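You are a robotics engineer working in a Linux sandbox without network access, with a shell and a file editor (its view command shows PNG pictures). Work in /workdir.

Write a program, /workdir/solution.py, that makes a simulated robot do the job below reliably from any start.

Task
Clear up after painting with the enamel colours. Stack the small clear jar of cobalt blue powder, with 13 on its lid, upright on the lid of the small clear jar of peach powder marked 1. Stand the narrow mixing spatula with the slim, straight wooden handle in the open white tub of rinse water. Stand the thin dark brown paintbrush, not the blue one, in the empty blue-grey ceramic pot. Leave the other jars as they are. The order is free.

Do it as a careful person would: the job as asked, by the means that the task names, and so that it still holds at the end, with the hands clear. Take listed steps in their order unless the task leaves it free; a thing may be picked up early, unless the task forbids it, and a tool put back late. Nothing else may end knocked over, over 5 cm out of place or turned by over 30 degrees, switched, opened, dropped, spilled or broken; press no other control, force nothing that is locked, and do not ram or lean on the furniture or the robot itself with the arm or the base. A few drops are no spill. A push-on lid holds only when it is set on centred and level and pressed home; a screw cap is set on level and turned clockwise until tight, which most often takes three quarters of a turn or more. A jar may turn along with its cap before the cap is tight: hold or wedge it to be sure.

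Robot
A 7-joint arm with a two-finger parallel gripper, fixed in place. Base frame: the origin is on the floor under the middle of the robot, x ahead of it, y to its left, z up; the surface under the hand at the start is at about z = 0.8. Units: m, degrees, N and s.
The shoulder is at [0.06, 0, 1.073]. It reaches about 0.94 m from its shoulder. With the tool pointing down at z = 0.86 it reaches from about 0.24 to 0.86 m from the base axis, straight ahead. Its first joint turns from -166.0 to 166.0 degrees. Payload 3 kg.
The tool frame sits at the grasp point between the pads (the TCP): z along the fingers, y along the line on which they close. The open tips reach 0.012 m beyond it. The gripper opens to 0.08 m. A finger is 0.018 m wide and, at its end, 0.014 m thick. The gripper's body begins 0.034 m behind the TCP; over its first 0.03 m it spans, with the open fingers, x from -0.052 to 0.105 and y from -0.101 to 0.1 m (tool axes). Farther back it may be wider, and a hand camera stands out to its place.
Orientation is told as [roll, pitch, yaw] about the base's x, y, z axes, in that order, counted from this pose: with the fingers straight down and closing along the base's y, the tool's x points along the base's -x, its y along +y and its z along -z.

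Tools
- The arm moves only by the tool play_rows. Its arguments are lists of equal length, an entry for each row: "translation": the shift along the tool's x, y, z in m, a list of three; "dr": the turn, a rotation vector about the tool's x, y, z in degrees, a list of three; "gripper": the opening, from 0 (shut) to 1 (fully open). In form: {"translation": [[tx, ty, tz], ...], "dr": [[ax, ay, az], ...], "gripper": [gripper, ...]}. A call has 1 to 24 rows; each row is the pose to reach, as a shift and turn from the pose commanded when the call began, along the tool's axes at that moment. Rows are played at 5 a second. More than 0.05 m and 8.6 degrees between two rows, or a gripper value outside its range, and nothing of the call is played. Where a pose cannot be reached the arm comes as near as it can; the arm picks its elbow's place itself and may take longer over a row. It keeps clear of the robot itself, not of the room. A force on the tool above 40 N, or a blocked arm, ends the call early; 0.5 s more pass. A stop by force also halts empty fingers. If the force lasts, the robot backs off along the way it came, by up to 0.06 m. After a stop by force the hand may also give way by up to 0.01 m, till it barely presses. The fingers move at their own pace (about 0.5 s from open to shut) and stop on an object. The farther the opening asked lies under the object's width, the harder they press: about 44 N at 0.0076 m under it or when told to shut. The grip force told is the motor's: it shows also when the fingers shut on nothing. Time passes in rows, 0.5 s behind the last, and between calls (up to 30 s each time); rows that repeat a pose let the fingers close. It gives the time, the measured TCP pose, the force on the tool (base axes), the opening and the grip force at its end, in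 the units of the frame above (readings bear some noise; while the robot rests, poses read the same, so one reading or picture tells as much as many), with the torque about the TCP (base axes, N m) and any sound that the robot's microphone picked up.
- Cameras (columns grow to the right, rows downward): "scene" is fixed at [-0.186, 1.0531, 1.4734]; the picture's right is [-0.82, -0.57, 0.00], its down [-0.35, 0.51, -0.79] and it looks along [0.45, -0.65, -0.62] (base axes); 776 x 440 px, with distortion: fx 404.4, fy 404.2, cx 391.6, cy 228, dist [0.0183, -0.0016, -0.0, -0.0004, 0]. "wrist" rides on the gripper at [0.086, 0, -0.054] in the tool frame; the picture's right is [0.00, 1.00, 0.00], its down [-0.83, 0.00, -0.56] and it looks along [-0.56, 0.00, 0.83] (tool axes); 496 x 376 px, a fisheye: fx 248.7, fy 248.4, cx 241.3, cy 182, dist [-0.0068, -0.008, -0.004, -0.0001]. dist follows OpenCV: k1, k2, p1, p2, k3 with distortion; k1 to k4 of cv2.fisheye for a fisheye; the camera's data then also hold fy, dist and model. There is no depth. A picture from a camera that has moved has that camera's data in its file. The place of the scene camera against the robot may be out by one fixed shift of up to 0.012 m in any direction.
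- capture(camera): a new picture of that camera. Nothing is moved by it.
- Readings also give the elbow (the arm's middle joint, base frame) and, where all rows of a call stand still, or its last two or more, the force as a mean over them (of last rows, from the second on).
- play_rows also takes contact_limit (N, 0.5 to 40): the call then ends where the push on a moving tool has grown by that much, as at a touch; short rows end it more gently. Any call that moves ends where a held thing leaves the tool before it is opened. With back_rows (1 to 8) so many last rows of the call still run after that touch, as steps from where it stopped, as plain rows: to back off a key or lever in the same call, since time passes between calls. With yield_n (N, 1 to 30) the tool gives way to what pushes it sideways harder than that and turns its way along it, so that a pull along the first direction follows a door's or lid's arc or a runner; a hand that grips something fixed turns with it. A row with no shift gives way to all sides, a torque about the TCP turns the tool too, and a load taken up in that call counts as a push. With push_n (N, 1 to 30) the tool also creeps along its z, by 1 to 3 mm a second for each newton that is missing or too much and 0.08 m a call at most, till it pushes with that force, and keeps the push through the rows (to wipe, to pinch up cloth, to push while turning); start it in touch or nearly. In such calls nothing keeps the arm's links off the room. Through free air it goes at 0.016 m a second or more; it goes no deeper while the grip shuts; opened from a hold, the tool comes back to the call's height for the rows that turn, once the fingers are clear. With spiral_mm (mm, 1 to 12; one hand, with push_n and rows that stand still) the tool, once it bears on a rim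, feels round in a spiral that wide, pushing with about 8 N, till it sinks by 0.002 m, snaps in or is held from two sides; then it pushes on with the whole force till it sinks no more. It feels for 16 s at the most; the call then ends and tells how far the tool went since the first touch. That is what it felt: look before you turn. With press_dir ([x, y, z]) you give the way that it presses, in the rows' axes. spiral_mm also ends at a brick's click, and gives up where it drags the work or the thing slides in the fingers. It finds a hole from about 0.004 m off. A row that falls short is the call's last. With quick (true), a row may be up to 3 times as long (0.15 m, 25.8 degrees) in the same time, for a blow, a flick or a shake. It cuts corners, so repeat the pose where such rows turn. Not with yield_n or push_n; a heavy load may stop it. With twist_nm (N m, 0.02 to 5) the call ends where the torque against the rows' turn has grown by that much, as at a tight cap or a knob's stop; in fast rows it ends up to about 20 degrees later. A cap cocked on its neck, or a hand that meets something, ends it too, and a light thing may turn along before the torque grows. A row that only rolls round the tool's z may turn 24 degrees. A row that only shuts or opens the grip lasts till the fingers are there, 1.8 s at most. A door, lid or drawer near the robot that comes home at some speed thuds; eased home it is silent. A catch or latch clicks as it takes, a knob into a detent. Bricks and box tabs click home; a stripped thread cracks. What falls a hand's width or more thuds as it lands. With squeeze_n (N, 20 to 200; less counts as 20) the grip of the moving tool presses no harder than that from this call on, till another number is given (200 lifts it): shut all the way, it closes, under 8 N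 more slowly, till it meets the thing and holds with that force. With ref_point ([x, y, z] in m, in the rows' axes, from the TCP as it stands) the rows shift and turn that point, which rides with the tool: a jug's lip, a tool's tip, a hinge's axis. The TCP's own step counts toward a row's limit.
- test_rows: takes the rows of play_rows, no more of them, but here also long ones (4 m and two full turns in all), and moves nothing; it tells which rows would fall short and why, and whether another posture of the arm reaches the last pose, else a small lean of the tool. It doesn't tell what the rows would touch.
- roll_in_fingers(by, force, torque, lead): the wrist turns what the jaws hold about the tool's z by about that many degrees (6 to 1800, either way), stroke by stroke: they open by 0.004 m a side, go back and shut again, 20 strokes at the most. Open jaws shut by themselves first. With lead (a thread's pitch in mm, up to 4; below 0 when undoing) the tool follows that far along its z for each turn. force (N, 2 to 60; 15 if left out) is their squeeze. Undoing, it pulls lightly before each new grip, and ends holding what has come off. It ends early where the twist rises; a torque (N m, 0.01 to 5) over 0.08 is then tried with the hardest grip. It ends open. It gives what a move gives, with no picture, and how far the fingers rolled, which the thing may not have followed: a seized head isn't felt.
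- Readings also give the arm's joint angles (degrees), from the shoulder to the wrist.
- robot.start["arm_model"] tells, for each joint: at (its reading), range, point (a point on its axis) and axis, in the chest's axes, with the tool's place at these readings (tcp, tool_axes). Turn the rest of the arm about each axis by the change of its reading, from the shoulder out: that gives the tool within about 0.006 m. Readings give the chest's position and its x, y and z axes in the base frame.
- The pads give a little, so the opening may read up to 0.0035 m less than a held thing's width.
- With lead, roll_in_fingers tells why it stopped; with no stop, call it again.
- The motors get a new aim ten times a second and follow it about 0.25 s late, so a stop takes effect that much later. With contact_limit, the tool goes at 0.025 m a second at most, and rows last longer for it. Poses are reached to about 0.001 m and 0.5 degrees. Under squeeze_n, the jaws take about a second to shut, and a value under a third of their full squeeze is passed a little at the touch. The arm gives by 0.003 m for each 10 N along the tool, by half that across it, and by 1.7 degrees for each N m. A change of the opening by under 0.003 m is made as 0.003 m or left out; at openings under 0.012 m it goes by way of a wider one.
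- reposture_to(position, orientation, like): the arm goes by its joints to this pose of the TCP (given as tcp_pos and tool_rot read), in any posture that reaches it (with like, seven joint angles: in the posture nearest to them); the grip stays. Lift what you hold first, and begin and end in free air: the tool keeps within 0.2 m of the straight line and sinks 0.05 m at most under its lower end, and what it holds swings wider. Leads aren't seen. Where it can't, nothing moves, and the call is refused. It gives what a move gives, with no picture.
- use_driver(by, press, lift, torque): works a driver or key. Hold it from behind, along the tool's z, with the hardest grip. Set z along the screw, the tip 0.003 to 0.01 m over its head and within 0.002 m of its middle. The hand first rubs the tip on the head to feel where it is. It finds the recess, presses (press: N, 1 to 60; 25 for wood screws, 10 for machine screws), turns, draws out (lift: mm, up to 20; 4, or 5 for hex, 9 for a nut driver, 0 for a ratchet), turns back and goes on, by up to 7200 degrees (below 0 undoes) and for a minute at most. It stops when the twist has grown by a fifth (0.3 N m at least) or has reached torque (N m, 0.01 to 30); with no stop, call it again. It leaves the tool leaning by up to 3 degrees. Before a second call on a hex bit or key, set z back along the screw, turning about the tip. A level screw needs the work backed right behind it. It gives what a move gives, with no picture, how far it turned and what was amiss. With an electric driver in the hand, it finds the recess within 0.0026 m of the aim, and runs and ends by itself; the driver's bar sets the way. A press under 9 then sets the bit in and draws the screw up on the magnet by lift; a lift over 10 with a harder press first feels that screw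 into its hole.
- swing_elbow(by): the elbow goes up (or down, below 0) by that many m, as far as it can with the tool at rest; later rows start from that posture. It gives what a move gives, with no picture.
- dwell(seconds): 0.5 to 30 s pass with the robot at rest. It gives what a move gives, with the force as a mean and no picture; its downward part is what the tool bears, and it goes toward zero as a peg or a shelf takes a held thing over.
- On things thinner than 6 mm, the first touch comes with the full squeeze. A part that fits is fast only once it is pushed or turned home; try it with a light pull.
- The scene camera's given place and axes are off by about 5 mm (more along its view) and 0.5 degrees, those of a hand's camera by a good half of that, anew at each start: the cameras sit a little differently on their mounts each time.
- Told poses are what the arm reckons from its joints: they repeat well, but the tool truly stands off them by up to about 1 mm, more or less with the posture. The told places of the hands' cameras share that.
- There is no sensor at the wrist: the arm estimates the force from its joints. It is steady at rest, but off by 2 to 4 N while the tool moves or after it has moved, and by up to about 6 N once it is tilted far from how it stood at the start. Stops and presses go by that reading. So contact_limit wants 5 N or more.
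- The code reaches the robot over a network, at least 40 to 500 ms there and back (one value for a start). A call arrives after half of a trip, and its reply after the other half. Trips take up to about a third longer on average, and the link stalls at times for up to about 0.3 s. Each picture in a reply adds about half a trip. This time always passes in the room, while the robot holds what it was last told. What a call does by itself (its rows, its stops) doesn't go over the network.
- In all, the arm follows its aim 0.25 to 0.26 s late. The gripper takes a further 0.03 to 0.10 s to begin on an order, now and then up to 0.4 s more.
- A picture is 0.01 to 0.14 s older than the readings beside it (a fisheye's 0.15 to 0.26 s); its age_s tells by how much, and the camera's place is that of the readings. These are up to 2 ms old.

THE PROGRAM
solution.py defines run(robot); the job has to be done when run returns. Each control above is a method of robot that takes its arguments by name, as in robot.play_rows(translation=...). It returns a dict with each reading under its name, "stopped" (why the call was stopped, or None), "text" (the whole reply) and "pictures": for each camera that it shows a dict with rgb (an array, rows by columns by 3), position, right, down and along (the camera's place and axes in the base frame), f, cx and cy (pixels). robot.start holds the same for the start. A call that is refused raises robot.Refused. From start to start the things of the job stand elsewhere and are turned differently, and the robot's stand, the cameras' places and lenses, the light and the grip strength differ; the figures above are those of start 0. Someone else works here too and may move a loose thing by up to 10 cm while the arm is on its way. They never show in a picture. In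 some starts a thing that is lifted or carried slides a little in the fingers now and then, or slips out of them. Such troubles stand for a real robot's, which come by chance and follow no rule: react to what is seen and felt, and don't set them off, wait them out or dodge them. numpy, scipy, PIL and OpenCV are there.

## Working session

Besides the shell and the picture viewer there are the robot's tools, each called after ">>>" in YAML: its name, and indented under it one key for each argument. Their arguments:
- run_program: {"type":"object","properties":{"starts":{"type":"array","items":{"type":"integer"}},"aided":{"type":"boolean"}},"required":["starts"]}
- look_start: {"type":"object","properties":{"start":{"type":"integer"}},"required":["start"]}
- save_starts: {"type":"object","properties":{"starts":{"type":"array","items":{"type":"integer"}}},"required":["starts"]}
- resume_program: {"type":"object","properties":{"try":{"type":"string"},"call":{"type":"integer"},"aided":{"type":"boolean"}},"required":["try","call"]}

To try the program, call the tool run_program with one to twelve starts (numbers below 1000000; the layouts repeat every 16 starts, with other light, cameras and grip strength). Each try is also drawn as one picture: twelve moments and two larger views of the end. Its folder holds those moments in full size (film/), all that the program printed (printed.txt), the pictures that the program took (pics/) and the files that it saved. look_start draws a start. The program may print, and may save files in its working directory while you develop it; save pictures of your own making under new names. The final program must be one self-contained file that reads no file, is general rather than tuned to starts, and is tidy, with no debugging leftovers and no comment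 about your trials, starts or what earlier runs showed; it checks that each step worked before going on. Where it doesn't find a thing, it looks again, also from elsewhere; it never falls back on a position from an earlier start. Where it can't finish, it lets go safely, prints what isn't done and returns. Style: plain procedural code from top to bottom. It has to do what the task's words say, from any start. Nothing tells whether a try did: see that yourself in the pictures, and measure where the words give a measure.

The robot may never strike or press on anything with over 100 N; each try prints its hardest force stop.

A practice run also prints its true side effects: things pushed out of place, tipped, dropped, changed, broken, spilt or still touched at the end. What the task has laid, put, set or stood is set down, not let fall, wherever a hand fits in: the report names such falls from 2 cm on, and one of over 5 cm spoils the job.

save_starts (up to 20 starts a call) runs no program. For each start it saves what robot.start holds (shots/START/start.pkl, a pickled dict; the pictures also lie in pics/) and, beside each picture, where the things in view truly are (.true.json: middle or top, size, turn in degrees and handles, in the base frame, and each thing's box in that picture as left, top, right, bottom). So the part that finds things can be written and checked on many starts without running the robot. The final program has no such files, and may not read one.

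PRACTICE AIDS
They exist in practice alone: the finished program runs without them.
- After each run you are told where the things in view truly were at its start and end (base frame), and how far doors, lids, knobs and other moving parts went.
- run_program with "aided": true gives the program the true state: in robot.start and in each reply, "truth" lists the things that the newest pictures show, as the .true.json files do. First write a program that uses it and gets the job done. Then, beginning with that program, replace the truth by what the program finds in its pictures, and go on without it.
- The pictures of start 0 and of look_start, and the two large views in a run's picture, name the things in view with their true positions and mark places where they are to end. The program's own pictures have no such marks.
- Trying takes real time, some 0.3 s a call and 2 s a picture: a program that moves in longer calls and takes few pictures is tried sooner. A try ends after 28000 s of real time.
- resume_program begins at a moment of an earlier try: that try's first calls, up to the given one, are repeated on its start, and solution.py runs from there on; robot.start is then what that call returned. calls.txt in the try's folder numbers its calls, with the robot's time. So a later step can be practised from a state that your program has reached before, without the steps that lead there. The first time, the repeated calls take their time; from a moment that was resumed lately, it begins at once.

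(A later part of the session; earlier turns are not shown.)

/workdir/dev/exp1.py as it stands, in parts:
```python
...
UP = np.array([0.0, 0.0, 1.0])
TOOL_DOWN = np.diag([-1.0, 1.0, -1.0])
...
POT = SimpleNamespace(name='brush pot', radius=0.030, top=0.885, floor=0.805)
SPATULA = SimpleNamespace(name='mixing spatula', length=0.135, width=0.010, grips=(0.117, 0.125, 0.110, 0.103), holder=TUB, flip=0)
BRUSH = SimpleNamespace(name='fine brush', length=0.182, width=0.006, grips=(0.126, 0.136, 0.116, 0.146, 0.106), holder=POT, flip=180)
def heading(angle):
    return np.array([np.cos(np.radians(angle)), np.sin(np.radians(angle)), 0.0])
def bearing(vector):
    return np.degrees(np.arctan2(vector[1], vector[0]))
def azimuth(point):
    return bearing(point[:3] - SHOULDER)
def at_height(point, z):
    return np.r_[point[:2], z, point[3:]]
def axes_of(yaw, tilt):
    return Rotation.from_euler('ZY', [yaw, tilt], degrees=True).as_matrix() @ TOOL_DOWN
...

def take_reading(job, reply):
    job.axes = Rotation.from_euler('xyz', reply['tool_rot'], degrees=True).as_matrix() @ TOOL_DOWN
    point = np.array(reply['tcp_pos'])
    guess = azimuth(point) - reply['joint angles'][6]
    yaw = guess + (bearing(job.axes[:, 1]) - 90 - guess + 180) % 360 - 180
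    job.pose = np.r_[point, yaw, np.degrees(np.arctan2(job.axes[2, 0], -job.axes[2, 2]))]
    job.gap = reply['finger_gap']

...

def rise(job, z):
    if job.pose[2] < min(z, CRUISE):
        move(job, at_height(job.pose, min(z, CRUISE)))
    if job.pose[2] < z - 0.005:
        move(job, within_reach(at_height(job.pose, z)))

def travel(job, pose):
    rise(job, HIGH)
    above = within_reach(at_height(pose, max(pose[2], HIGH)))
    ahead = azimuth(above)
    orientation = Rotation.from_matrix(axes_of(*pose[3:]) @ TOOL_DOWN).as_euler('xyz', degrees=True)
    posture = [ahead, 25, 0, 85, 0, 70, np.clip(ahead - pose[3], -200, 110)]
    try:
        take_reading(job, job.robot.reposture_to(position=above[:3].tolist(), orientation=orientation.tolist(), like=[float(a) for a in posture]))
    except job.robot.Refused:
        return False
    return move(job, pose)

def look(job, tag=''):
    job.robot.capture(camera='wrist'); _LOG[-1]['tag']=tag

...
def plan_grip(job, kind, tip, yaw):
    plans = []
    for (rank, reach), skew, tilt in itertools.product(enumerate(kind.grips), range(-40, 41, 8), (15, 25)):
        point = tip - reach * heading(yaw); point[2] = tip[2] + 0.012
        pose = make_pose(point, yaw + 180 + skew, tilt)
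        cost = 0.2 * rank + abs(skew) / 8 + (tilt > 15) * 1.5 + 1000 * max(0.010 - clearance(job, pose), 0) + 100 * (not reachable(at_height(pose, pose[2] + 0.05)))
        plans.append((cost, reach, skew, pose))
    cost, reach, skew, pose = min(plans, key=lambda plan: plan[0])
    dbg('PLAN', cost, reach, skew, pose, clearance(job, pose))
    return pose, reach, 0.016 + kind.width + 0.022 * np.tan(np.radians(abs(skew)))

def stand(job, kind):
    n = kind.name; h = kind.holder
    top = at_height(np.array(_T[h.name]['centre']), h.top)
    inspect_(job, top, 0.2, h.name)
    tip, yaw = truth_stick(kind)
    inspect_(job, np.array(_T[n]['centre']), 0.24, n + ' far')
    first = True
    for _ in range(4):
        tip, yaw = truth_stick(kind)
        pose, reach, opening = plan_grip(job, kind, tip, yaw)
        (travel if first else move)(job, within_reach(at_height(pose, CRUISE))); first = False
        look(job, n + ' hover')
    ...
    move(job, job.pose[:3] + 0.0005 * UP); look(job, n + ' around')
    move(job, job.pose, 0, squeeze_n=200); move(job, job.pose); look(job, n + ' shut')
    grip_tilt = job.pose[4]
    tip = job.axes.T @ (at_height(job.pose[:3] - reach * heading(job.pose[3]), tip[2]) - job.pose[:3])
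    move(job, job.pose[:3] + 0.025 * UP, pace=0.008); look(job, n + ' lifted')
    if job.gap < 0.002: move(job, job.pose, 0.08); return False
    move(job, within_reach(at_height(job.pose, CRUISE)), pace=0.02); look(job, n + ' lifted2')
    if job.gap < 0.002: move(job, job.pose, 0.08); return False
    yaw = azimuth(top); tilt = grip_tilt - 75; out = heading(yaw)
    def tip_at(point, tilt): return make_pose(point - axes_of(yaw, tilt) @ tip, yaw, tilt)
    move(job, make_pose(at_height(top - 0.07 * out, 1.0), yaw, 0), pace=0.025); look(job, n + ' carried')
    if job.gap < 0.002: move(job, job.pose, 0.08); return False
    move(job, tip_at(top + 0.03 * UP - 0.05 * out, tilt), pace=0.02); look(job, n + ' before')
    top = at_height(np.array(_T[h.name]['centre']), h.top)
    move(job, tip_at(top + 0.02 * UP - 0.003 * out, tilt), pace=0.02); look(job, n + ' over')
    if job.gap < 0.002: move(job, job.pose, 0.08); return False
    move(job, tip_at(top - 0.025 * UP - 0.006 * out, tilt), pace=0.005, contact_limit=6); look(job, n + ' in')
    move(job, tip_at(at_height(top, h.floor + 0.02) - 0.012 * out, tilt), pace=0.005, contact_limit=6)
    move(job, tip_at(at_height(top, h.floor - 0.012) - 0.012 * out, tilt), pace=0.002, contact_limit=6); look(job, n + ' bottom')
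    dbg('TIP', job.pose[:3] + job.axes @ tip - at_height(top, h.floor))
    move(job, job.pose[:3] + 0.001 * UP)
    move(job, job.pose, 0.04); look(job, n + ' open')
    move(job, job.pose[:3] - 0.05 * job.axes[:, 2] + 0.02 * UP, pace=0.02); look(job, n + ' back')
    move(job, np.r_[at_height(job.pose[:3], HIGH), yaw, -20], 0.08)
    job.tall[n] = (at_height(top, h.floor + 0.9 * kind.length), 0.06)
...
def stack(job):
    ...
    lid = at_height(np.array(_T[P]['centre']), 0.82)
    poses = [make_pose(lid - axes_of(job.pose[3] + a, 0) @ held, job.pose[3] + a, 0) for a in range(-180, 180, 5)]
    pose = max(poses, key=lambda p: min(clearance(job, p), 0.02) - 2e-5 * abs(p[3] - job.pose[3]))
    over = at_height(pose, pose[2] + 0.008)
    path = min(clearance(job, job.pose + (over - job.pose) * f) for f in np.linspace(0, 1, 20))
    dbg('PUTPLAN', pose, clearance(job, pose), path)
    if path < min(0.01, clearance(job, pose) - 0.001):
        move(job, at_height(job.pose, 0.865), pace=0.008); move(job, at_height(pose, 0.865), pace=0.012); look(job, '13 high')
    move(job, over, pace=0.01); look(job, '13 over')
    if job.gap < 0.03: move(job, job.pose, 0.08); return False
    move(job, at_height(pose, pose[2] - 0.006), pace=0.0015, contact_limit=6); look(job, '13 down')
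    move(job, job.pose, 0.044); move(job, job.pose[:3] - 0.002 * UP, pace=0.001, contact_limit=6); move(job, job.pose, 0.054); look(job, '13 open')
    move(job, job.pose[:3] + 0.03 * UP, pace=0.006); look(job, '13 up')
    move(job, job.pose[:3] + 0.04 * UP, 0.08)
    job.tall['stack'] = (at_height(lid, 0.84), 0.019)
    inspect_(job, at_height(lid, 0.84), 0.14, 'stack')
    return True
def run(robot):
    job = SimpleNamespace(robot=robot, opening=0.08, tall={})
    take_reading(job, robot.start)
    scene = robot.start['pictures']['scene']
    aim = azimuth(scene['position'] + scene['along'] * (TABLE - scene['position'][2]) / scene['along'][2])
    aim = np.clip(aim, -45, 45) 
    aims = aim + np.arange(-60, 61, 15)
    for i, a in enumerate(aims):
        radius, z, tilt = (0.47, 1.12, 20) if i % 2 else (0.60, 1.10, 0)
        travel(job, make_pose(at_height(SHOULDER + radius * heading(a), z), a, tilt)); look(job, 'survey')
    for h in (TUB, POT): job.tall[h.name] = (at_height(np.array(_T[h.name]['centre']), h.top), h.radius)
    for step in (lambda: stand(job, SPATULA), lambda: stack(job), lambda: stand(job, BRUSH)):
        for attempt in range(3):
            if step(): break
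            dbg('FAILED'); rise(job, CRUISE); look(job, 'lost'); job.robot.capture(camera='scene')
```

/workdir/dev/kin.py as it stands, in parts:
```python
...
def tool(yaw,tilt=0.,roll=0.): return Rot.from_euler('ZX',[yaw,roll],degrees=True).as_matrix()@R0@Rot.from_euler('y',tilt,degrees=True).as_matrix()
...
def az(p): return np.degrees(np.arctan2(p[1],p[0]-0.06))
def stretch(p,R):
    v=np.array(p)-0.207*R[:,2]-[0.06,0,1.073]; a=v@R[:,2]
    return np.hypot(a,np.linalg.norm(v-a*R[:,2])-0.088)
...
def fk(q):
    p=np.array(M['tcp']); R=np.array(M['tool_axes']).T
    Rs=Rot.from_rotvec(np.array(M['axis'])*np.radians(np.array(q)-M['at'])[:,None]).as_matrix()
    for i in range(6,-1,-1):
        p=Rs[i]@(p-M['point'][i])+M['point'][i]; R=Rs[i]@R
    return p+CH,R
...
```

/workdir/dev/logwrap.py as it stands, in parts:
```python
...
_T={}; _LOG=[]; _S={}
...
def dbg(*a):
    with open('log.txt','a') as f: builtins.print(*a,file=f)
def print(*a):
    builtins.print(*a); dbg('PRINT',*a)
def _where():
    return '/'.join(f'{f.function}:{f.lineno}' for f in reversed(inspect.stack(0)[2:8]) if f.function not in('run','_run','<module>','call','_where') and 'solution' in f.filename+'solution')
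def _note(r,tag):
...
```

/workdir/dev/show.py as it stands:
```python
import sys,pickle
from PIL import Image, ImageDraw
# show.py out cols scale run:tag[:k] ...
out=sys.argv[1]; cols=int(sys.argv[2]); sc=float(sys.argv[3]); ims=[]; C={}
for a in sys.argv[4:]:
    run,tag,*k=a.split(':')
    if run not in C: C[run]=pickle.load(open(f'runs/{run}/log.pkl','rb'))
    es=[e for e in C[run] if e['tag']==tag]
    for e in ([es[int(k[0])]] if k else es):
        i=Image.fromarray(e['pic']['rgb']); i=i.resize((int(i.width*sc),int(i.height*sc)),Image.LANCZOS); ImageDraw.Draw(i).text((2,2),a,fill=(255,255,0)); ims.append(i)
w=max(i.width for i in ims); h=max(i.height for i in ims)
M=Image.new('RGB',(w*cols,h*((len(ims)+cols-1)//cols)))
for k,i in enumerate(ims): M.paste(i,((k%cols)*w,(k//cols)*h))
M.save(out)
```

```bash
cd /workdir; sed -i 's/_run_module_as_main:203\///; s/_run_code:88\///; s/<lambda>:233\///' runs/007*/log.txt; grep -v "pic " runs/007_start42/log.txt | awk '/^PLAN/{n++} n==1 || n==2' | cut -c1-170 | awk '!seen[$0]++' | sed -n '1,34p'; echo ......; grep -v "pic " runs/007_start42/log.txt | awk '/^PLAN/{n++} n==2' | cut -c1-170 | awk '!seen[$0]++' | sed -n '5,36p'
```

```text
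PLAN 0.0 0.117 0 [  0.22309537   0.51695366   0.816      -54.          15.        ] 0.05
 45.9 play_ stand:148/travel:92/rise:89/move:76 p[0.1924 0.56  1.0505] r[ 0 20 106.] g0.0801/0 f[-1 -2 -2.] q[ 66 17 16 97 -13 85 -21.]
 49.9 repos stand:148/travel:98 p[0.223 0.5173 1.0497] r[ 0 15 -54.] g0.0801/0 f[-2 -0 -2.] q[ 31 -4 38 128 20 48 111.]
 52.0 play_ stand:148/travel:101/move:76 p[0.2222 0.5165 0.9407] r[ -0 15 -54.] g0.0801/0 f[-0 1 -2.] q[ 33  8 38 134 14 32 112.]
 54.1 play_ stand:150/move:76 p[0.2237 0.5168 0.8554] r[ -0 15 -54.] g0.0264/0 f[-1 2 -1.] q[ 46 20 25 134 14 20 111.]
 56.6 play_ stand:153/move:76 p[0.2234 0.5172 0.8223] r[ -0 15 -54.] g0.0264/0 f[-1 -1 1.] q[ 53 24 18 133 19 16 105.]
 58.8 play_ stand:154/move:76 p[0.2233 0.5171 0.8144] r[ 0 15 -54.] g0.0264/0 f[-2 -2 4.] q[ 57 24 15 133 22 16 103.]
 59.9 play_ stand:155/move:76 p[0.2233 0.5171 0.8144] r[ 0 15 -54.] g0.0264/0 f[-2 -1 4.] q[ 57 24 15 133 22 16 103.]
 61.2 play_ stand:156/move:76 p[0.2233 0.517 0.8144] r[ 0 15 -54.] g0.0092/34 f[-2 -2 4.] q[ 57 24 15 133 22 16 103.]
      held mixing spatula [45.9 -0.7 22.8] yaw 127.0 tilt 0 [0.8, 0.808]
 62.2 play_ stand:156/move:76 p[0.2234 0.517 0.8144] r[ -0 15 -54.] g0.0092/34 f[-3 -3 4.] q[ 56 24 15 133 22 17 103.]
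      held mixing spatula [46.  -0.7 22.8] yaw 127.0 tilt 0 [0.8, 0.808]
 64.1 play_ stand:159/move:76 p[0.2231 0.5168 0.8375] r[ -0 15 -54.] g0.0092/34 f[-0 -1 -0.] q[ 57 21 15 134 22 19 104.]
      held mixing spatula [45.1 -0.9 22.7] yaw 127.0 tilt 0 [0.823, 0.831]
 66.4 play_ stand:161/move:76 p[0.2232 0.5161 0.9398] r[ 0 15 -54.] g0.0092/34 f[-2 -2 -3.] q[ 56  7 15 134 20 32 108.]
      held mixing spatula [44.2 -0.7 28.2] yaw 126.0 tilt 5 [0.915, 0.934]
 70.5 play_ stand:165/move:76 p[0.4679 0.4404 1.0011] r[-0 -0 47.] g0.0092/34 f[-2 1 -2.] q[ 37 13 11 113 -3 54  3.]
      held mixing spatula [42.8 -0.3 29.9] yaw -133.0 tilt 22 [0.942, 1.0]
      held mixing spatula [43.5  0.5 29.9] yaw -133.0 tilt 22 [0.942, 1.0]
 73.4 play_ stand:167/move:76 p[0.4961 0.4705 1.0335] r[ 0 -60 47.] g0.0090/34 f[-0 -2 -2.] q[ 58 15 -13 136 -7 -31  8.]
      held mixing spatula [43.1  0.  30.3] yaw -133.0 tilt 82 [0.914, 1.049]
      held mixing spatula [43.5  0.7 29.7] yaw -133.0 tilt 82 [0.914, 1.049]
 75.1 play_ stand:169/move:76 p[0.5277 0.5047 1.024 ] r[ 0 -60 47.] g0.0090/34 f[-0 -1 0.] q[ 57 22 -12 127 -6 -29  9.]
      held mixing spatula [42.9 -0.2 29.7] yaw -132.0 tilt 82 [0.904, 1.039]
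 77.8 play_ stand:171/move:76 p[0.5265 0.5028 0.9895] r[ -1 -60 48.] g0.0090/34 f[-1 -1 0.] q[ 49 26 -3 127 -2 -33  2.]
   !! None ['out of reach, approached as far as the arm can: row 9 (row 9: joint 6 at its end (1 is at the shoulder); short by 0.006 m and 0.0 degrees)']
      held mixing spatula [43.5 -0.8 29.7] yaw -129.0 tilt 82 [0.87, 1.005]
      held mixing spatula [43.4  0.6 29.8] yaw -129.0 tilt 82 [0.87, 1.005]
 79.1 play_ stand:172/move:76 p[0.5265 0.5029 0.986 ] r[ 0 -60 47.] g0.0090/34 f[-1 -0 1.] q[ 49 27 -2 126 -2 -33  3.]
   !! None ['out of reach, approached as far as the arm can: row 2 (row 2: joint 6 at its end (1 is at the shoulder); short by 0.006 m and 0.0 degrees)']
      held mixing spatula [43.8  0.1 30.1] yaw -132.0 tilt 81 [0.866, 1.001]
 80.7 play_ stand:173/move:76 p[0.5265 0.5031 0.9794] r[ -0 -59 48.] g0.0090/34 f[-1 -0 -0.] q[ 47 27  0 126 -0 -33 -0.]
   !! None ['out of reach, approached as far as the arm can: row 5 (row 5: joint 6 at its end (1 is at the shoulder); short by 0.004 m and 1.0 degrees)']
      held mixing spatula [43.1  0.2 30. ] yaw -131.0 tilt 81 [0.86, 0.994]
......
 190.7 play_ stand:150/move:76 p[0.1572 0.7762 0.8558] r[ 0 15 -10.] g0.0250/0 f[ 1 -0 0.] q[77 60 4 58 13 63 84.]
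 193.2 play_ stand:153/move:76 p[0.1572 0.7756 0.8211] r[ 0 15 -10.] g0.0250/0 f[-0 1 -1.] q[77 63 4 57 13 61 83.]
 195.4 play_ stand:154/move:76 p[0.1567 0.7764 0.8147] r[ -0 15 -10.] g0.0248/0 f[-1 -1 -0.] q[77 64 4 56 12 61 83.]
   !! stopped in row 8: the force on the tool changed by as much as was asked; the commanded pose now lies on the row's line, as far along as the tool got ["stopped in ro
 196.6 play_ stand:155/move:76 p[0.1565 0.776 0.8147] r[ 0 15 -10.] g0.0250/0 f[-1 0 -1.] q[77 64 4 57 13 60 83.]
 198.0 play_ stand:156/move:76 p[0.1568 0.7764 0.8148] r[ -0 15 -10.] g0.0041/34 f[-1 -1 -0.] q[77 64 4 56 12 61 84.]
      held fine brush [50.8 -1.3 24.8] yaw -10.0 tilt 9 [0.798, 0.81]
 199.0 play_ stand:156/move:76 p[0.1568 0.7764 0.815 ] r[ -0 15 -10.] g0.0041/34 f[-1 -1 -0.] q[77 64 4 56 12 61 84.]
      held fine brush [49.9 -0.1 24.8] yaw -10.0 tilt 9 [0.798, 0.81]
 200.9 play_ stand:159/move:76 p[0.1566 0.7764 0.8396] r[ 0 15 -10.] g0.0041/34 f[-2 -0 -3.] q[77 61 4 58 12 62 84.]
      held fine brush [50.8 -0.3 24.5] yaw -10.0 tilt 8 [0.823, 0.835]
 203.2 play_ stand:161/move:76 p[0.157 0.7761 0.9403] r[ -0 15 -10.] g0.0041/35 f[-2 -0 -3.] q[77 54 5 55 12 71 86.]
      held fine brush [50.2 -0.8 24.1] yaw -10.0 tilt 9 [0.923, 0.936]
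 207.3 play_ stand:165/move:76 p[0.0843 0.5973 0.9995] r[-0 0 88.] g0.0041/34 f[-0 2 -1.] q[ 70 13 18 113 -5 54  4.]
      held fine brush [50.4  0.3 24.5] yaw 88.0 tilt 16 [0.95, 1.0]
      held fine brush [50.4  0.3 24.5] yaw 88.0 tilt 16 [0.951, 1.0]
 210.2 play_ stand:167/move:76 p[0.086 0.6429 1.0593] r[ 0 -60 88.] g0.0041/34 f[-3 -1 -0.] q[100 12 -14 136 -7 -28  7.]
      held fine brush [50.8 -0.1 24.6] yaw 89.0 tilt 74 [0.915, 1.092]
 211.8 play_ stand:169/move:76 p[0.0879 0.6901 1.0492] r[ 0 -60 87.] g0.0041/34 f[-0 1 -1.] q[ 97 19 -12 126 -7 -25 10.]
      held fine brush [50.7 -0.3 24.6] yaw 88.0 tilt 74 [0.905, 1.081]
 214.9 play_ stand:171/move:76 p[0.088 0.6878 1.0042] r[ 0 -60 88.] g0.0041/34 f[0 0 2.] q[ 96 25 -11 126 -7 -31 10.]
      held fine brush [51.  -0.2 24. ] yaw 88.0 tilt 73 [0.86, 1.036]
 216.9 play_ stand:172/move:76 p[0.0884 0.6848 0.9858] r[ 0 -60 88.] g0.0041/34 f[-1 1 2.] q[ 88 26 -0 127 -1 -32  1.]
   !! None ['out of reach, approached as far as the arm can: row 5 (row 5: joint 6 at its end (1 is at the shoulder); short by 0.004 m and 0.0 degrees)']
      held fine brush [50.5  0.2 24.2] yaw 88.0 tilt 73 [0.842, 1.018]
 218.8 play_ stand:173/move:76 p[0.0875 0.685 0.9789] r[ 0 -59 88.] g0.0041/34 f[-0 -2 1.] q[ 88 27 -0 126 -1 -33  1.]
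   !! None ['out of reach, approached as far as the arm can: row 5 (row 5: joint 6 at its end (1 is at the shoulder); short by 0.003 m and 1.0 degrees)']
      held fine brush [50.5  0.2 24.4] yaw 88.0 tilt 73 [0.835, 1.011]
TIP [-0.00099043 -0.01042028  0.03019869]
 220.1 play_ stand:175/move:76 p[0.0875 0.685 0.9799] r[ 0 -59 88.] g0.0041/34 f[-0 -3 0.] q[ 88 27 -0 126 -1 -32  1.]
      held fine brush [50.5  0.2 24.5] yaw 88.0 tilt 73 [0.836, 1.012]
 221.1 play_ stand:176/move:76 p[0.0875 0.685 0.9799] r[ 0 -59 88.] g0.0399/0 f[-0 -3 1.] q[ 88 27 -0 126 -1 -32  1.]
```

```bash
cd /workdir; cat > dev/t.py <<'E'
import sys; sys.path.insert(0,'dev')
from kin import *
def chain(q):
    Rs=Rot.from_rotvec(np.array(M['axis'])*np.radians(np.array(q)-M['at'])[:,None]).as_matrix(); out=[]
    for k in (3,4):
        p=np.array(M['point'][k])
        for i in range(k-1,-1,-1): p=Rs[i]@(p-M['point'][i])+M['point'][i]
        out.append(p+CH)
    return out
def ik2(p,R,yaw):
    a=az(p); best=None
    for q5 in (0,):
      q0=np.array([a,35,0,100,(yaw-a)*-0.5,10,0.])
      def f(q):
        P,Q=fk(q); return np.r_[(P-p)*1000,Rot.from_matrix(Q.T@R).as_rotvec()*300,q[2]*0.3]
      s=least_squares(f,q0); return s.x,np.linalg.norm(s.fun[:6])
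for r in (0.4,0.5,0.6,0.7,0.8):
    for rel in (0,20,40,60,80,100,130,180):
        o=f'r{r} rel{rel:4d} '
        for z in (0.915,1.03):
            p=np.array([0.06+r,0,z]); R=tool(rel,-60); q,e=ik2(p,R,rel); el,w=chain(q)
            o+=f'| {np.round(q).astype(int)} e{e:.0f} st{stretch(p,R):.2f} wz{w[2]:.3f} '
        print(o)
E
python dev/t.py; grep -h "held mix" runs/007_start38/log.txt | uniq | head -30
```

```text
r0.4 rel   0 | [  0  22   0 173   0 -75   0] e0 st0.22 wz0.942 | [  0 -18   0 180   0 -43   0] e0 st0.18 wz1.057 
r0.4 rel  20 | [-19  22   0 170 -36 -69  -8] e0 st0.21 wz0.943 | [-27 -10   0 172 -57 -48  18] e0 st0.18 wz1.061 
r0.4 rel  40 | [-32  23   0 159 -70 -61  -3] e0 st0.22 wz0.942 | [-33   0   0 157 -88 -56  26] e0 st0.21 wz1.065 
r0.4 rel  60 | [-34  29   0 143 -98 -61  10] e0 st0.26 wz0.943 | [ -32   11    0  141 -107  -65   31] e0 st0.26 wz1.068 
r0.4 rel  80 | [ -30   35    0  127 -118  -68   19] e0 st0.33 wz0.946 | [ -28   20    0  127 -122  -75   33] e0 st0.33 wz1.070 
r0.4 rel 100 | [ -24   41    0  112 -133  -77   22] e0 st0.39 wz0.948 | [ -23   27    0  113 -133  -85   32] e0 st0.40 wz1.069 
r0.4 rel 130 | [ -15   50    0   95 -150  -90   19] e0 st0.47 wz0.947 | [ -14   37    0   98 -149  -99   25] e0 st0.48 wz1.064 
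r0.4 rel 180 | [   0   57    0   83 -180 -101    0] e0 st0.54 wz0.942 | [   0   44    0   87 -180 -109    0] e0 st0.55 wz1.057 
r0.5 rel   0 | [  0  24   0 157   0 -61   0] e0 st0.31 wz0.942 | [  0  -2   0 163   0 -41   0] e0 st0.28 wz1.057 
r0.5 rel  20 | [-15  25   0 153 -35 -59   1] e0 st0.30 wz0.942 | [-19   3   0 155 -52 -44  20] e0 st0.28 wz1.062 
r0.5 rel  40 | [-25  29   0 141 -70 -56  11] e0 st0.31 wz0.944 | [-26  12   0 139 -85 -52  34] e0 st0.31 wz1.071 
r0.5 rel  60 | [-26  37   0 122 -98 -61  24] e0 st0.36 wz0.949 | [ -26   22    0  121 -106  -64   42] e0 st0.36 wz1.077 
r0.5 rel  80 | [ -23   45    0  103 -117  -71   33] e0 st0.42 wz0.954 | [ -23   33    0  103 -120  -77   45] e0 st0.42 wz1.079 
r0.5 rel 100 | [ -19   55    0   84 -130  -85   36] e0 st0.48 wz0.957 | [ -18   43    0   85 -130  -91   44] e0 st0.49 wz1.079 
r0.5 rel 130 | [ -11   70    0   54 -146 -106   32] e0 st0.57 wz0.954 | [ -11   58    0   59 -144 -112   37] e0 st0.58 wz1.073 
r0.5 rel 180 | [   0   85    0   27 -180 -127    0] e15 st0.64 wz0.947 | [   0   77    0   27 -180 -137    0] e4 st0.65 wz1.058 
r0.6 rel   0 | [  0  30   0 140   0 -50   0] e0 st0.40 wz0.942 | [  0  10   0 144   0 -35   0] e0 st0.38 wz1.057 
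r0.6 rel  20 | [-13  32   0 135 -38 -49  10] e0 st0.40 wz0.943 | [-15  15   0 135 -54 -38  28] e0 st0.38 wz1.066 
r0.6 rel  40 | [-20  38   0 118 -76 -51  26] e0 st0.41 wz0.950 | [-88  59  79 134 -54   2 -20] e2 st0.40 wz1.060 
r0.6 rel  60 | [ -12   21    0  123   85   56 -137] e0 st0.45 wz1.075 | [ -21   37    0   94 -109  -65   56] e0 st0.45 wz1.091 
r0.6 rel  80 | [ -19   62    0   67 -119  -78   52] e0 st0.51 wz0.971 | [ -18   51    0   67 -120  -83   61] e0 st0.51 wz1.097 
r0.6 rel 100 | [ -15   36    0   97   52   86 -139] e0 st0.58 wz1.076 | [ -16   26    0   96   51   93 -131] e0 st0.58 wz1.183 
r0.6 rel 130 | [  -2   83  -30   30 -114 -116   37] e72 st0.66 wz0.979 | [  -2   74  -29   30 -112 -124   44] e69 st0.67 wz1.085 
r0.6 rel 180 | [  14   93  -74   30 -120 -132  -21] e108 st0.74 wz0.981 | [ -14   91   93   33 -246 -145   33] e98 st0.75 wz1.078 
r0.7 rel   0 | [  0  38   0 120   0 -39   0] e0 st0.49 wz0.942 | [  0  22   0 124   0 -27   0] e0 st0.48 wz1.057 
r0.7 rel  20 | [-12  41   0 112 -46 -39  22] e0 st0.49 wz0.948 | [-14  28   0 110 -67 -32  45] e0 st0.48 wz1.080 
r0.7 rel  40 | [-66  70  64 114 -40  -2 -40] e1 st0.51 wz0.960 | [-71  57  74 118 -20   4 -47] e1 st0.50 wz1.081 
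r0.7 rel  60 | [ -10   35    0  102   81   55 -128] e0 st0.55 wz1.066 | [ -10   24    0  103   74   58 -117] e0 st0.55 wz1.168 
r0.7 rel  80 | [ -13   80  -12   30 -107  -83   69] e49 st0.61 wz1.000 | [ -13   33    0   88   62   78 -118] e0 st0.61 wz1.170 
r0.7 rel 100 | [  -9   80  -21   30 -104  -94   59] e99 st0.67 wz1.000 | [ -14   46    0   65   53   99 -121] e0 st0.67 wz1.172 
r0.7 rel 130 | [   0   82  -38   30 -103 -112   39] e161 st0.76 wz1.002 | [   0   75  -37   31 -102 -119   46] e160 st0.77 wz1.096 
r0.7 rel 180 | [  14   95  -88   31 -106 -132  -23] e203 st0.84 wz1.008 | [  14   95 -110   35 -100 -148  -37] e196 st0.85 wz1.090 
r0.8 rel   0 | [  0  50   0  97   0 -26   0] e0 st0.59 wz0.942 | [  0  36   0 100   0 -17   0] e0 st0.58 wz1.057 
r0.8 rel  20 | [-12  57   0  76 -73 -29  54] e0 st0.59 wz0.973 | [-41  48  45  96 -39  -7  -3] e2 st0.58 wz1.057 
r0.8 rel  40 | [  -4   45    0   85   92   37 -118] e0 st0.61 wz1.054 | [  -4   35    0   87   81   37 -104] e0 st0.60 wz1.153 
r0.8 rel  60 | [  -9   51    0   74   75   57 -115] e0 st0.65 wz1.051 | [  -9   42    0   75   69   60 -106] e0 st0.64 wz1.154 
r0.8 rel  80 | [ -12   66    0   48   62   80 -112] e0 st0.70 wz1.047 | [ -12   57    0   48   60   84 -104] e0 st0.70 wz1.152 
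r0.8 rel 100 | [ -7  80 -24  30 -99 -86  60] e180 st0.77 wz1.013 | [ -16   70   10   25   48  101 -106] e41 st0.77 wz1.149 
r0.8 rel 130 | [   0   81  -38   30  -99 -104   41] e247 st0.86 wz1.022 | [  -1   74  -37   30  -99 -110   48] e249 st0.87 wz1.106 
r0.8 rel 180 | [  15   93  -89   31 -102 -126  -20] e298 st0.94 wz1.035 | [  14   93 -105   34  -98 -143  -30] e296 st0.95 wz1.100 
      held mixing spatula [32.2  0.3 19.5] yaw -103.0 tilt 0 [0.8, 0.808]
      held mixing spatula [32.2  0.3 19.4] yaw -103.0 tilt 0 [0.8, 0.808]
      held mixing spatula [31.9 -0.4 19.2] yaw -103.0 tilt 0 [0.826, 0.834]
      held mixing spatula [32.1  0.6 19.3] yaw -103.0 tilt 0 [0.826, 0.834]
      held mixing spatula [32.2 -0.  19.2] yaw -103.0 tilt 0 [0.925, 0.933]
      held mixing spatula [32.6 -0.4 19.2] yaw 180.0 tilt 15 [0.959, 1.002]
      held mixing spatula [32.1  0.4 18.9] yaw 178.0 tilt 75 [0.917, 1.049]
      held mixing spatula [31.5  0.3 18.7] yaw -180.0 tilt 75 [0.906, 1.039]
      held mixing spatula [31.8  0.5 18.5] yaw -180.0 tilt 75 [0.862, 0.995]
      held mixing spatula [31.3  0.5 19.4] yaw -180.0 tilt 75 [0.862, 0.995]
      held mixing spatula [32.5  0.3 18.9] yaw 179.0 tilt 75 [0.821, 0.954]
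      held mixing spatula [32.1  0.4 19.1] yaw 179.0 tilt 75 [0.801, 0.934]
      held mixing spatula [32.2  0.2 18.9] yaw 179.0 tilt 75 [0.802, 0.934]
```

```bash
cd /workdir; cat >> dev/t.py <<'E'
print()
def follow(p,rel):
    q=np.array([0,25,0,100,0,60,-rel],float)
    for t in np.arange(0,-61,-15):
        R=tool(rel,t)
        def f(q):
            P,Q=fk(q); return np.r_[(P-p)*1000,Rot.from_matrix(Q.T@R).as_rotvec()*300,q[2]*0.3]
        s=least_squares(f,q); q=s.x
    return q,np.linalg.norm(s.fun[:6])
for r in (0.35,0.45,0.55,0.65,0.75,0.85):
    for rel in (-90,-60,20,40,60,80,100,130):
        o=f'r{r} rel{rel:4d} '
        for z in (0.915,1.04):
            p=np.array([0.06+r,0,z]); R=tool(rel,-60); q,e=follow(p,rel); el,w=chain(q)
            o+=f'| {np.round(q).astype(int)} e{e:.0f} st{stretch(p,R):.2f} wz{w[2]:.3f} '
        print('F',o)
E
python dev/t.py | grep '^F'
```

```text
F r0.35 rel -90 | [ 24   1   0 151 -55  74 154] e0 st0.31 wz1.087 | [ 27 -17   0 149 -51  87 139] e0 st0.32 wz1.201 
F r0.35 rel -60 | [ 23 -10   0 165 -83  60 151] e0 st0.22 wz1.085 | [ 25 -34   0 166 -70  67 126] e0 st0.22 wz1.188 
F r0.35 rel  20 | [  -6  -20    0  174  142   37 -161] e0 st0.16 wz1.091 | [ 39 -60 -38 186  43 -20 -71] e3 st0.13 wz1.122 
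F r0.35 rel  40 | [ -15  -17    0  172  108   49 -152] e0 st0.17 wz1.086 | [ -13  -46    0  175   84   44 -116] e0 st0.17 wz1.177 
F r0.35 rel  60 | [ -22  -10    0  165   83   60 -151] e0 st0.22 wz1.085 | [ -25  -34    0  166   70   67 -126] e0 st0.22 wz1.188 
F r0.35 rel  80 | [ -25   -3    0  156   63   70 -152] e0 st0.28 wz1.086 | [ -27  -22    0  155   57   81 -135] e0 st0.29 wz1.197 
F r0.35 rel 100 | [ -23    4    0  146   48   78 -155] e0 st0.35 wz1.088 | [ -25  -12    0  144   45   92 -143] e0 st0.36 wz1.204 
F r0.35 rel 130 | [ -16   13    0  133   29   89 -162] e0 st0.43 wz1.091 | [ -18    0    0  129   29  105 -155] e0 st0.44 wz1.212 
F r0.45 rel -90 | [ 19  13   0 134 -58  75 148] e0 st0.40 wz1.083 | [ 21  -2   0 133 -54  84 135] e0 st0.41 wz1.198 
F r0.45 rel -60 | [ 16   3   0 149 -86  58 147] e0 st0.31 wz1.083 | [ 17 -15   0 150 -75  61 127] e0 st0.31 wz1.190 
F r0.45 rel  20 | [  -4   -4    0  156  144   36 -162] e0 st0.25 wz1.091 | [   2  -23    0  156  124   19 -135] e0 st0.23 wz1.198 
F r0.45 rel  40 | [ -10   -2    0  155  112   46 -151] e0 st0.27 wz1.085 | [  -9  -22    0  157   94   41 -125] e0 st0.26 wz1.187 
F r0.45 rel  60 | [ -16    3    0  149   86   57 -147] e0 st0.31 wz1.083 | [ -17  -15    0  150   75   61 -127] e0 st0.31 wz1.190 
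F r0.45 rel  80 | [ -19   10    0  140   66   69 -147] e0 st0.37 wz1.083 | [ -21   -6    0  139   61   77 -132] e0 st0.38 wz1.195 
F r0.45 rel 100 | [ -19   16    0  129   50   80 -150] e0 st0.44 wz1.084 | [ -20    3    0  127   48   91 -139] e0 st0.44 wz1.201 
F r0.45 rel 130 | [ -14   26    0  113   31   95 -157] e0 st0.52 wz1.089 | [ -15   15    0  109   31  108 -150] e0 st0.53 wz1.210 
F r0.55 rel -90 | [ 16  25   0 116 -59  76 141] e0 st0.50 wz1.078 | [ 17  13   0 115 -56  84 131] e0 st0.50 wz1.193 
F r0.55 rel -60 | [ 13  15   0 132 -86  56 141] e0 st0.40 wz1.078 | [ 13   0   0 133 -77  59 125] e0 st0.40 wz1.187 
F r0.55 rel  20 | [  -2   10    0  138  142   32 -158] e0 st0.35 wz1.089 | [   1   -6    0  138  124   20 -135] e0 st0.33 wz1.197 
F r0.55 rel  40 | [  -7   11    0  138  111   43 -146] e0 st0.36 wz1.082 | [  -6   -5    0  139   95   39 -124] e0 st0.36 wz1.187 
F r0.55 rel  60 | [ -13   15    0  132   86   56 -141] e0 st0.40 wz1.078 | [ -13    0    0  133   77   58 -125] e0 st0.40 wz1.187 
F r0.55 rel  80 | [ -16   22    0  122   67   70 -141] e0 st0.46 wz1.078 | [ -17    8    0  121   62   76 -128] e0 st0.47 wz1.191 
F r0.55 rel 100 | [ -16   29    0  109   52   83 -143] e0 st0.53 wz1.079 | [ -17   18    0  107   50   92 -133] e0 st0.53 wz1.196 
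F r0.55 rel 130 | [ -13   41    0   87   33  103 -151] e0 st0.62 wz1.085 | [ -13   32    0   84   34  114 -144] e0 st0.63 wz1.205 
F r0.65 rel -90 | [ 14  39   0  93 -58  80 133] e0 st0.59 wz1.070 | [ 15  29   0  92 -57  87 124] e0 st0.59 wz1.186 
F r0.65 rel -60 | [ 11  28   0 113 -83  55 133] e0 st0.50 wz1.071 | [ 11  15   0 113 -75  58 119] e0 st0.50 wz1.181 
F r0.65 rel  20 | [  -1   23    0  119  136   26 -150] e0 st0.44 wz1.085 | [   2   10    0  120  117   18 -127] e0 st0.43 wz1.190 
F r0.65 rel  40 | [  -6   24    0  119  106   40 -138] e0 st0.46 wz1.075 | [  -5   10    0  121   92   38 -119] e0 st0.45 wz1.181 
F r0.65 rel  60 | [ -11   28    0  113   83   55 -133] e0 st0.50 wz1.071 | [ -11   15    0  113   75   58 -119] e0 st0.50 wz1.181 
F r0.65 rel  80 | [ -14   35    0  101   66   71 -132] e0 st0.56 wz1.070 | [ -14   24    0  100   62   77 -122] e0 st0.56 wz1.184 
F r0.65 rel 100 | [ -14   44    0   84   52   89 -134] e0 st0.62 wz1.071 | [ -15   35    0   82   52   96 -126] e0 st0.63 wz1.188 
F r0.65 rel 130 | [ -12   68    0   40   38  120 -138] e0 st0.71 wz1.075 | [ -13   67    1   25   44  132 -126] e2 st0.72 wz1.188 
F r0.75 rel -90 | [ 13  59   0  58 -58  87 120] e0 st0.69 wz1.057 | [ 14  51   0  57 -57  93 112] e0 st0.69 wz1.172 
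F r0.75 rel -60 | [  9  42   0  89 -78  56 122] e0 st0.60 wz1.059 | [ 10  31   0  90 -72  59 111] e0 st0.60 wz1.171 
F r0.75 rel  20 | [   1   37    0   97  125   20 -136] e0 st0.54 wz1.074 | [   2   25    0  100  103   16 -113] e0 st0.53 wz1.173 
F r0.75 rel  40 | [  -4   37    0   97   98   38 -126] e0 st0.56 wz1.063 | [  -4   26    0  100   85   37 -110] e0 st0.55 wz1.169 
F r0.75 rel  60 | [  -9   42    0   89   78   56 -122] e0 st0.60 wz1.059 | [ -10   31    0   90   72   59 -111] e0 st0.60 wz1.170 
F r0.75 rel  80 | [ -12   52    0   72   63   75 -121] e0 st0.65 wz1.058 | [ -13   42    0   72   61   81 -112] e0 st0.66 wz1.172 
F r0.75 rel 100 | [ -14   78    0   25   54  103 -114] e1 st0.72 wz1.050 | [ -15   69    1   25   56  108 -106] e4 st0.72 wz1.164 
F r0.75 rel 130 | [ -16   76   17   26   27  114 -129] e74 st0.81 wz1.074 | [ -17   68   19   26   30  120 -122] e81 st0.82 wz1.178 
F r0.85 rel -90 | [ 15  79 -13  26 -46  85 107] e53 st0.78 wz1.041 | [ 15  70 -13  25 -48  90 100] e54 st0.79 wz1.148 
F r0.85 rel -60 | [  8  64   0  53 -69  59 105] e0 st0.69 wz1.039 | [  9  54   0  54 -65  63  96] e0 st0.69 wz1.152 
F r0.85 rel  20 | [ -2 115   0 -27  32  38 -37] e0 st0.64 wz0.958 | [  2  42   0  76  80  16 -89] e0 st0.63 wz1.142 
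F r0.85 rel  40 | [ -6 110   0 -22  50  54 -62] e0 st0.66 wz0.983 | [ -4  44   0  72  73  39 -95] e0 st0.65 wz1.150 
F r0.85 rel  60 | [  -8   64    0   53   69   59 -105] e0 st0.69 wz1.039 | [ -9  54   0  54  65  63 -96] e0 st0.69 wz1.152 
F r0.85 rel  80 | [ -13   79    6   25   55   80 -103] e27 st0.75 wz1.035 | [-13  70   6  25  55  85 -95] e28 st0.75 wz1.145 
F r0.85 rel 100 | [ -17   79   19   26   38   90 -111] e78 st0.82 wz1.047 | [ -17   70   19   26   41   95 -104] e81 st0.82 wz1.151 
F r0.85 rel 130 | [ -17   77   26   26   20  104 -126] e153 st0.91 wz1.073 | [ -19   70   29   26   23  109 -120] e159 st0.91 wz1.168 
```

```bash
cd /workdir; python dev/show.py view/a.png 4 0.78 "007_start42:mixing spatula "{hover,low,around,lifted,lifted2,carried,before,over,in} "007_start42:mixing spatula done" "007_start42:fine brush hover"
```

```text
(no output)
```

View /workdir/view/a.png

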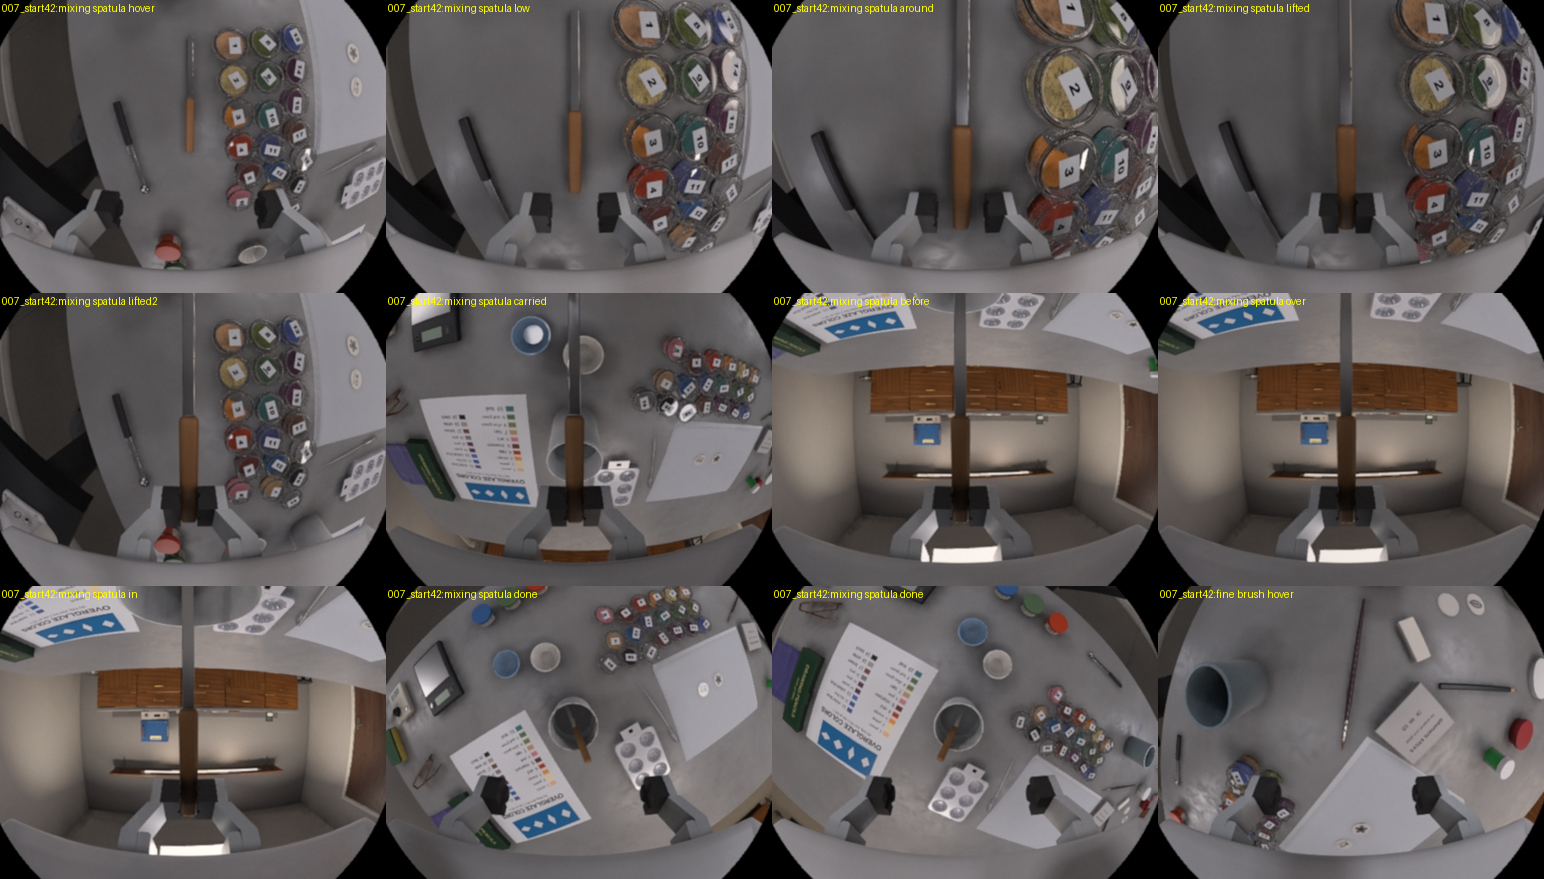

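```bash
cd /workdir; python - <<'E'
s=open('dev/exp1.py').read()
a=s.index('def take_reading'); b=s.index('def rise')
s=s[:a]+'''def take_reading(job, reply, commanded=None):
    job.point = np.array(reply['tcp_pos'])
    job.axes = Rotation.from_euler('xyz', reply['tool_rot'], degrees=True).as_matrix() @ TOOL_DOWN
    job.gap = reply['finger_gap']
    if commanded is not None:
        job.pose, job.pose_axes = commanded, axes_of(*commanded[3:])
        return
    yaw = job.pose[3] + (bearing(job.axes[:, 1]) - 90 - job.pose[3] + 180) % 360 - 180
    job.pose = np.r_[job.point, yaw, np.degrees(np.arctan2(job.axes[2, 0], -job.axes[2, 2]))]
    job.pose_axes = job.axes

def move(job, goal, opening=None, pace=0.03, **limits):
    start = job.pose
    way = np.r_[goal, start[len(goal):]] - start
    job.opening = job.opening if opening is None else opening
    count = int(max(np.linalg.norm(way[:3]) / pace, np.linalg.norm(way[3:]) / 7)) + 1
    poses = [start + way * (i + 1) / count for i in range(count)]
    for first in range(0, count, 23):
        rows = poses[first:first + 23]
        rows.append(rows[-1])
        reply = job.robot.play_rows(
            translation=[(job.pose_axes.T @ (row - job.pose)[:3]).tolist() for row in rows],
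            dr=[Rotation.from_matrix(job.pose_axes.T @ axes_of(*row[3:])).as_rotvec(degrees=True).tolist() for row in rows],
            gripper=[job.opening / 0.08] * len(rows), **limits)
        if reply['stopped'] or 'out of reach' in reply['text']:
            take_reading(job, reply)
            return False
        take_reading(job, reply, rows[-1])
        dbg('       err', np.round((job.point - job.pose[:3]) * 1000, 1))
    return True

'''+s[b:]
s=s.replace("like=[float(a) for a in posture]))","like=[float(a) for a in posture]), above)")
s=s.replace("job = SimpleNamespace(robot=robot, opening=0.08, tall={})","job = SimpleNamespace(robot=robot, opening=0.08, tall={}, pose=np.zeros(5))")
s=s.replace("grips=(0.117, 0.125, 0.110, 0.103)","grips=(0.108, 0.116, 0.101, 0.124)")
s=s.replace("return pose, reach, 0.016 + kind.width","return pose, reach, 0.007 + kind.width")
s=s.replace("yaw = azimuth(top); tilt = grip_tilt - 75; out = heading(yaw)","yaw = azimuth(top) + 60; tilt = grip_tilt - 75; out = heading(yaw)")
s=s.replace("""    move(job, tip_at(top + 0.03 * UP - 0.05 * out, tilt), pace=0.02); look(job, n + ' before')
    top = at_height(np.array(_T[h.name]['centre']), h.top)
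    move(job, tip_at(top + 0.02 * UP - 0.003 * out, tilt), pace=0.02); look(job, n + ' over')""","""    top = at_height(np.array(_T[h.name]['centre']), h.top)
    move(job, tip_at(top + 0.025 * UP - 0.005 * out, tilt), pace=0.02); look(job, n + ' over')""")
s=s.replace("top - 0.025 * UP - 0.006 * out","top - 0.04 * UP - 0.008 * out")
s=s.replace("top - 0.07 * out, 1.0)","top - 0.03 * out, 1.0)")
s=s.replace("look(job, '13 over')","look(job, '13 over')")
open('dev/exp1.py','w').write(s)
s=open('dev/logwrap.py').read()
s=s.replace("not in('run','_run','<module>','call','_where') and 'solution' in f.filename+'solution')","not in('run','_run','<module>','call','_where','<lambda>','_run_code','_run_module_as_main','move'))")
open('dev/logwrap.py','w').write(s)
E
cat dev/exp1.py dev/logwrap.py > solution.py; python -c "import solution"
```

```text
(no output)
```

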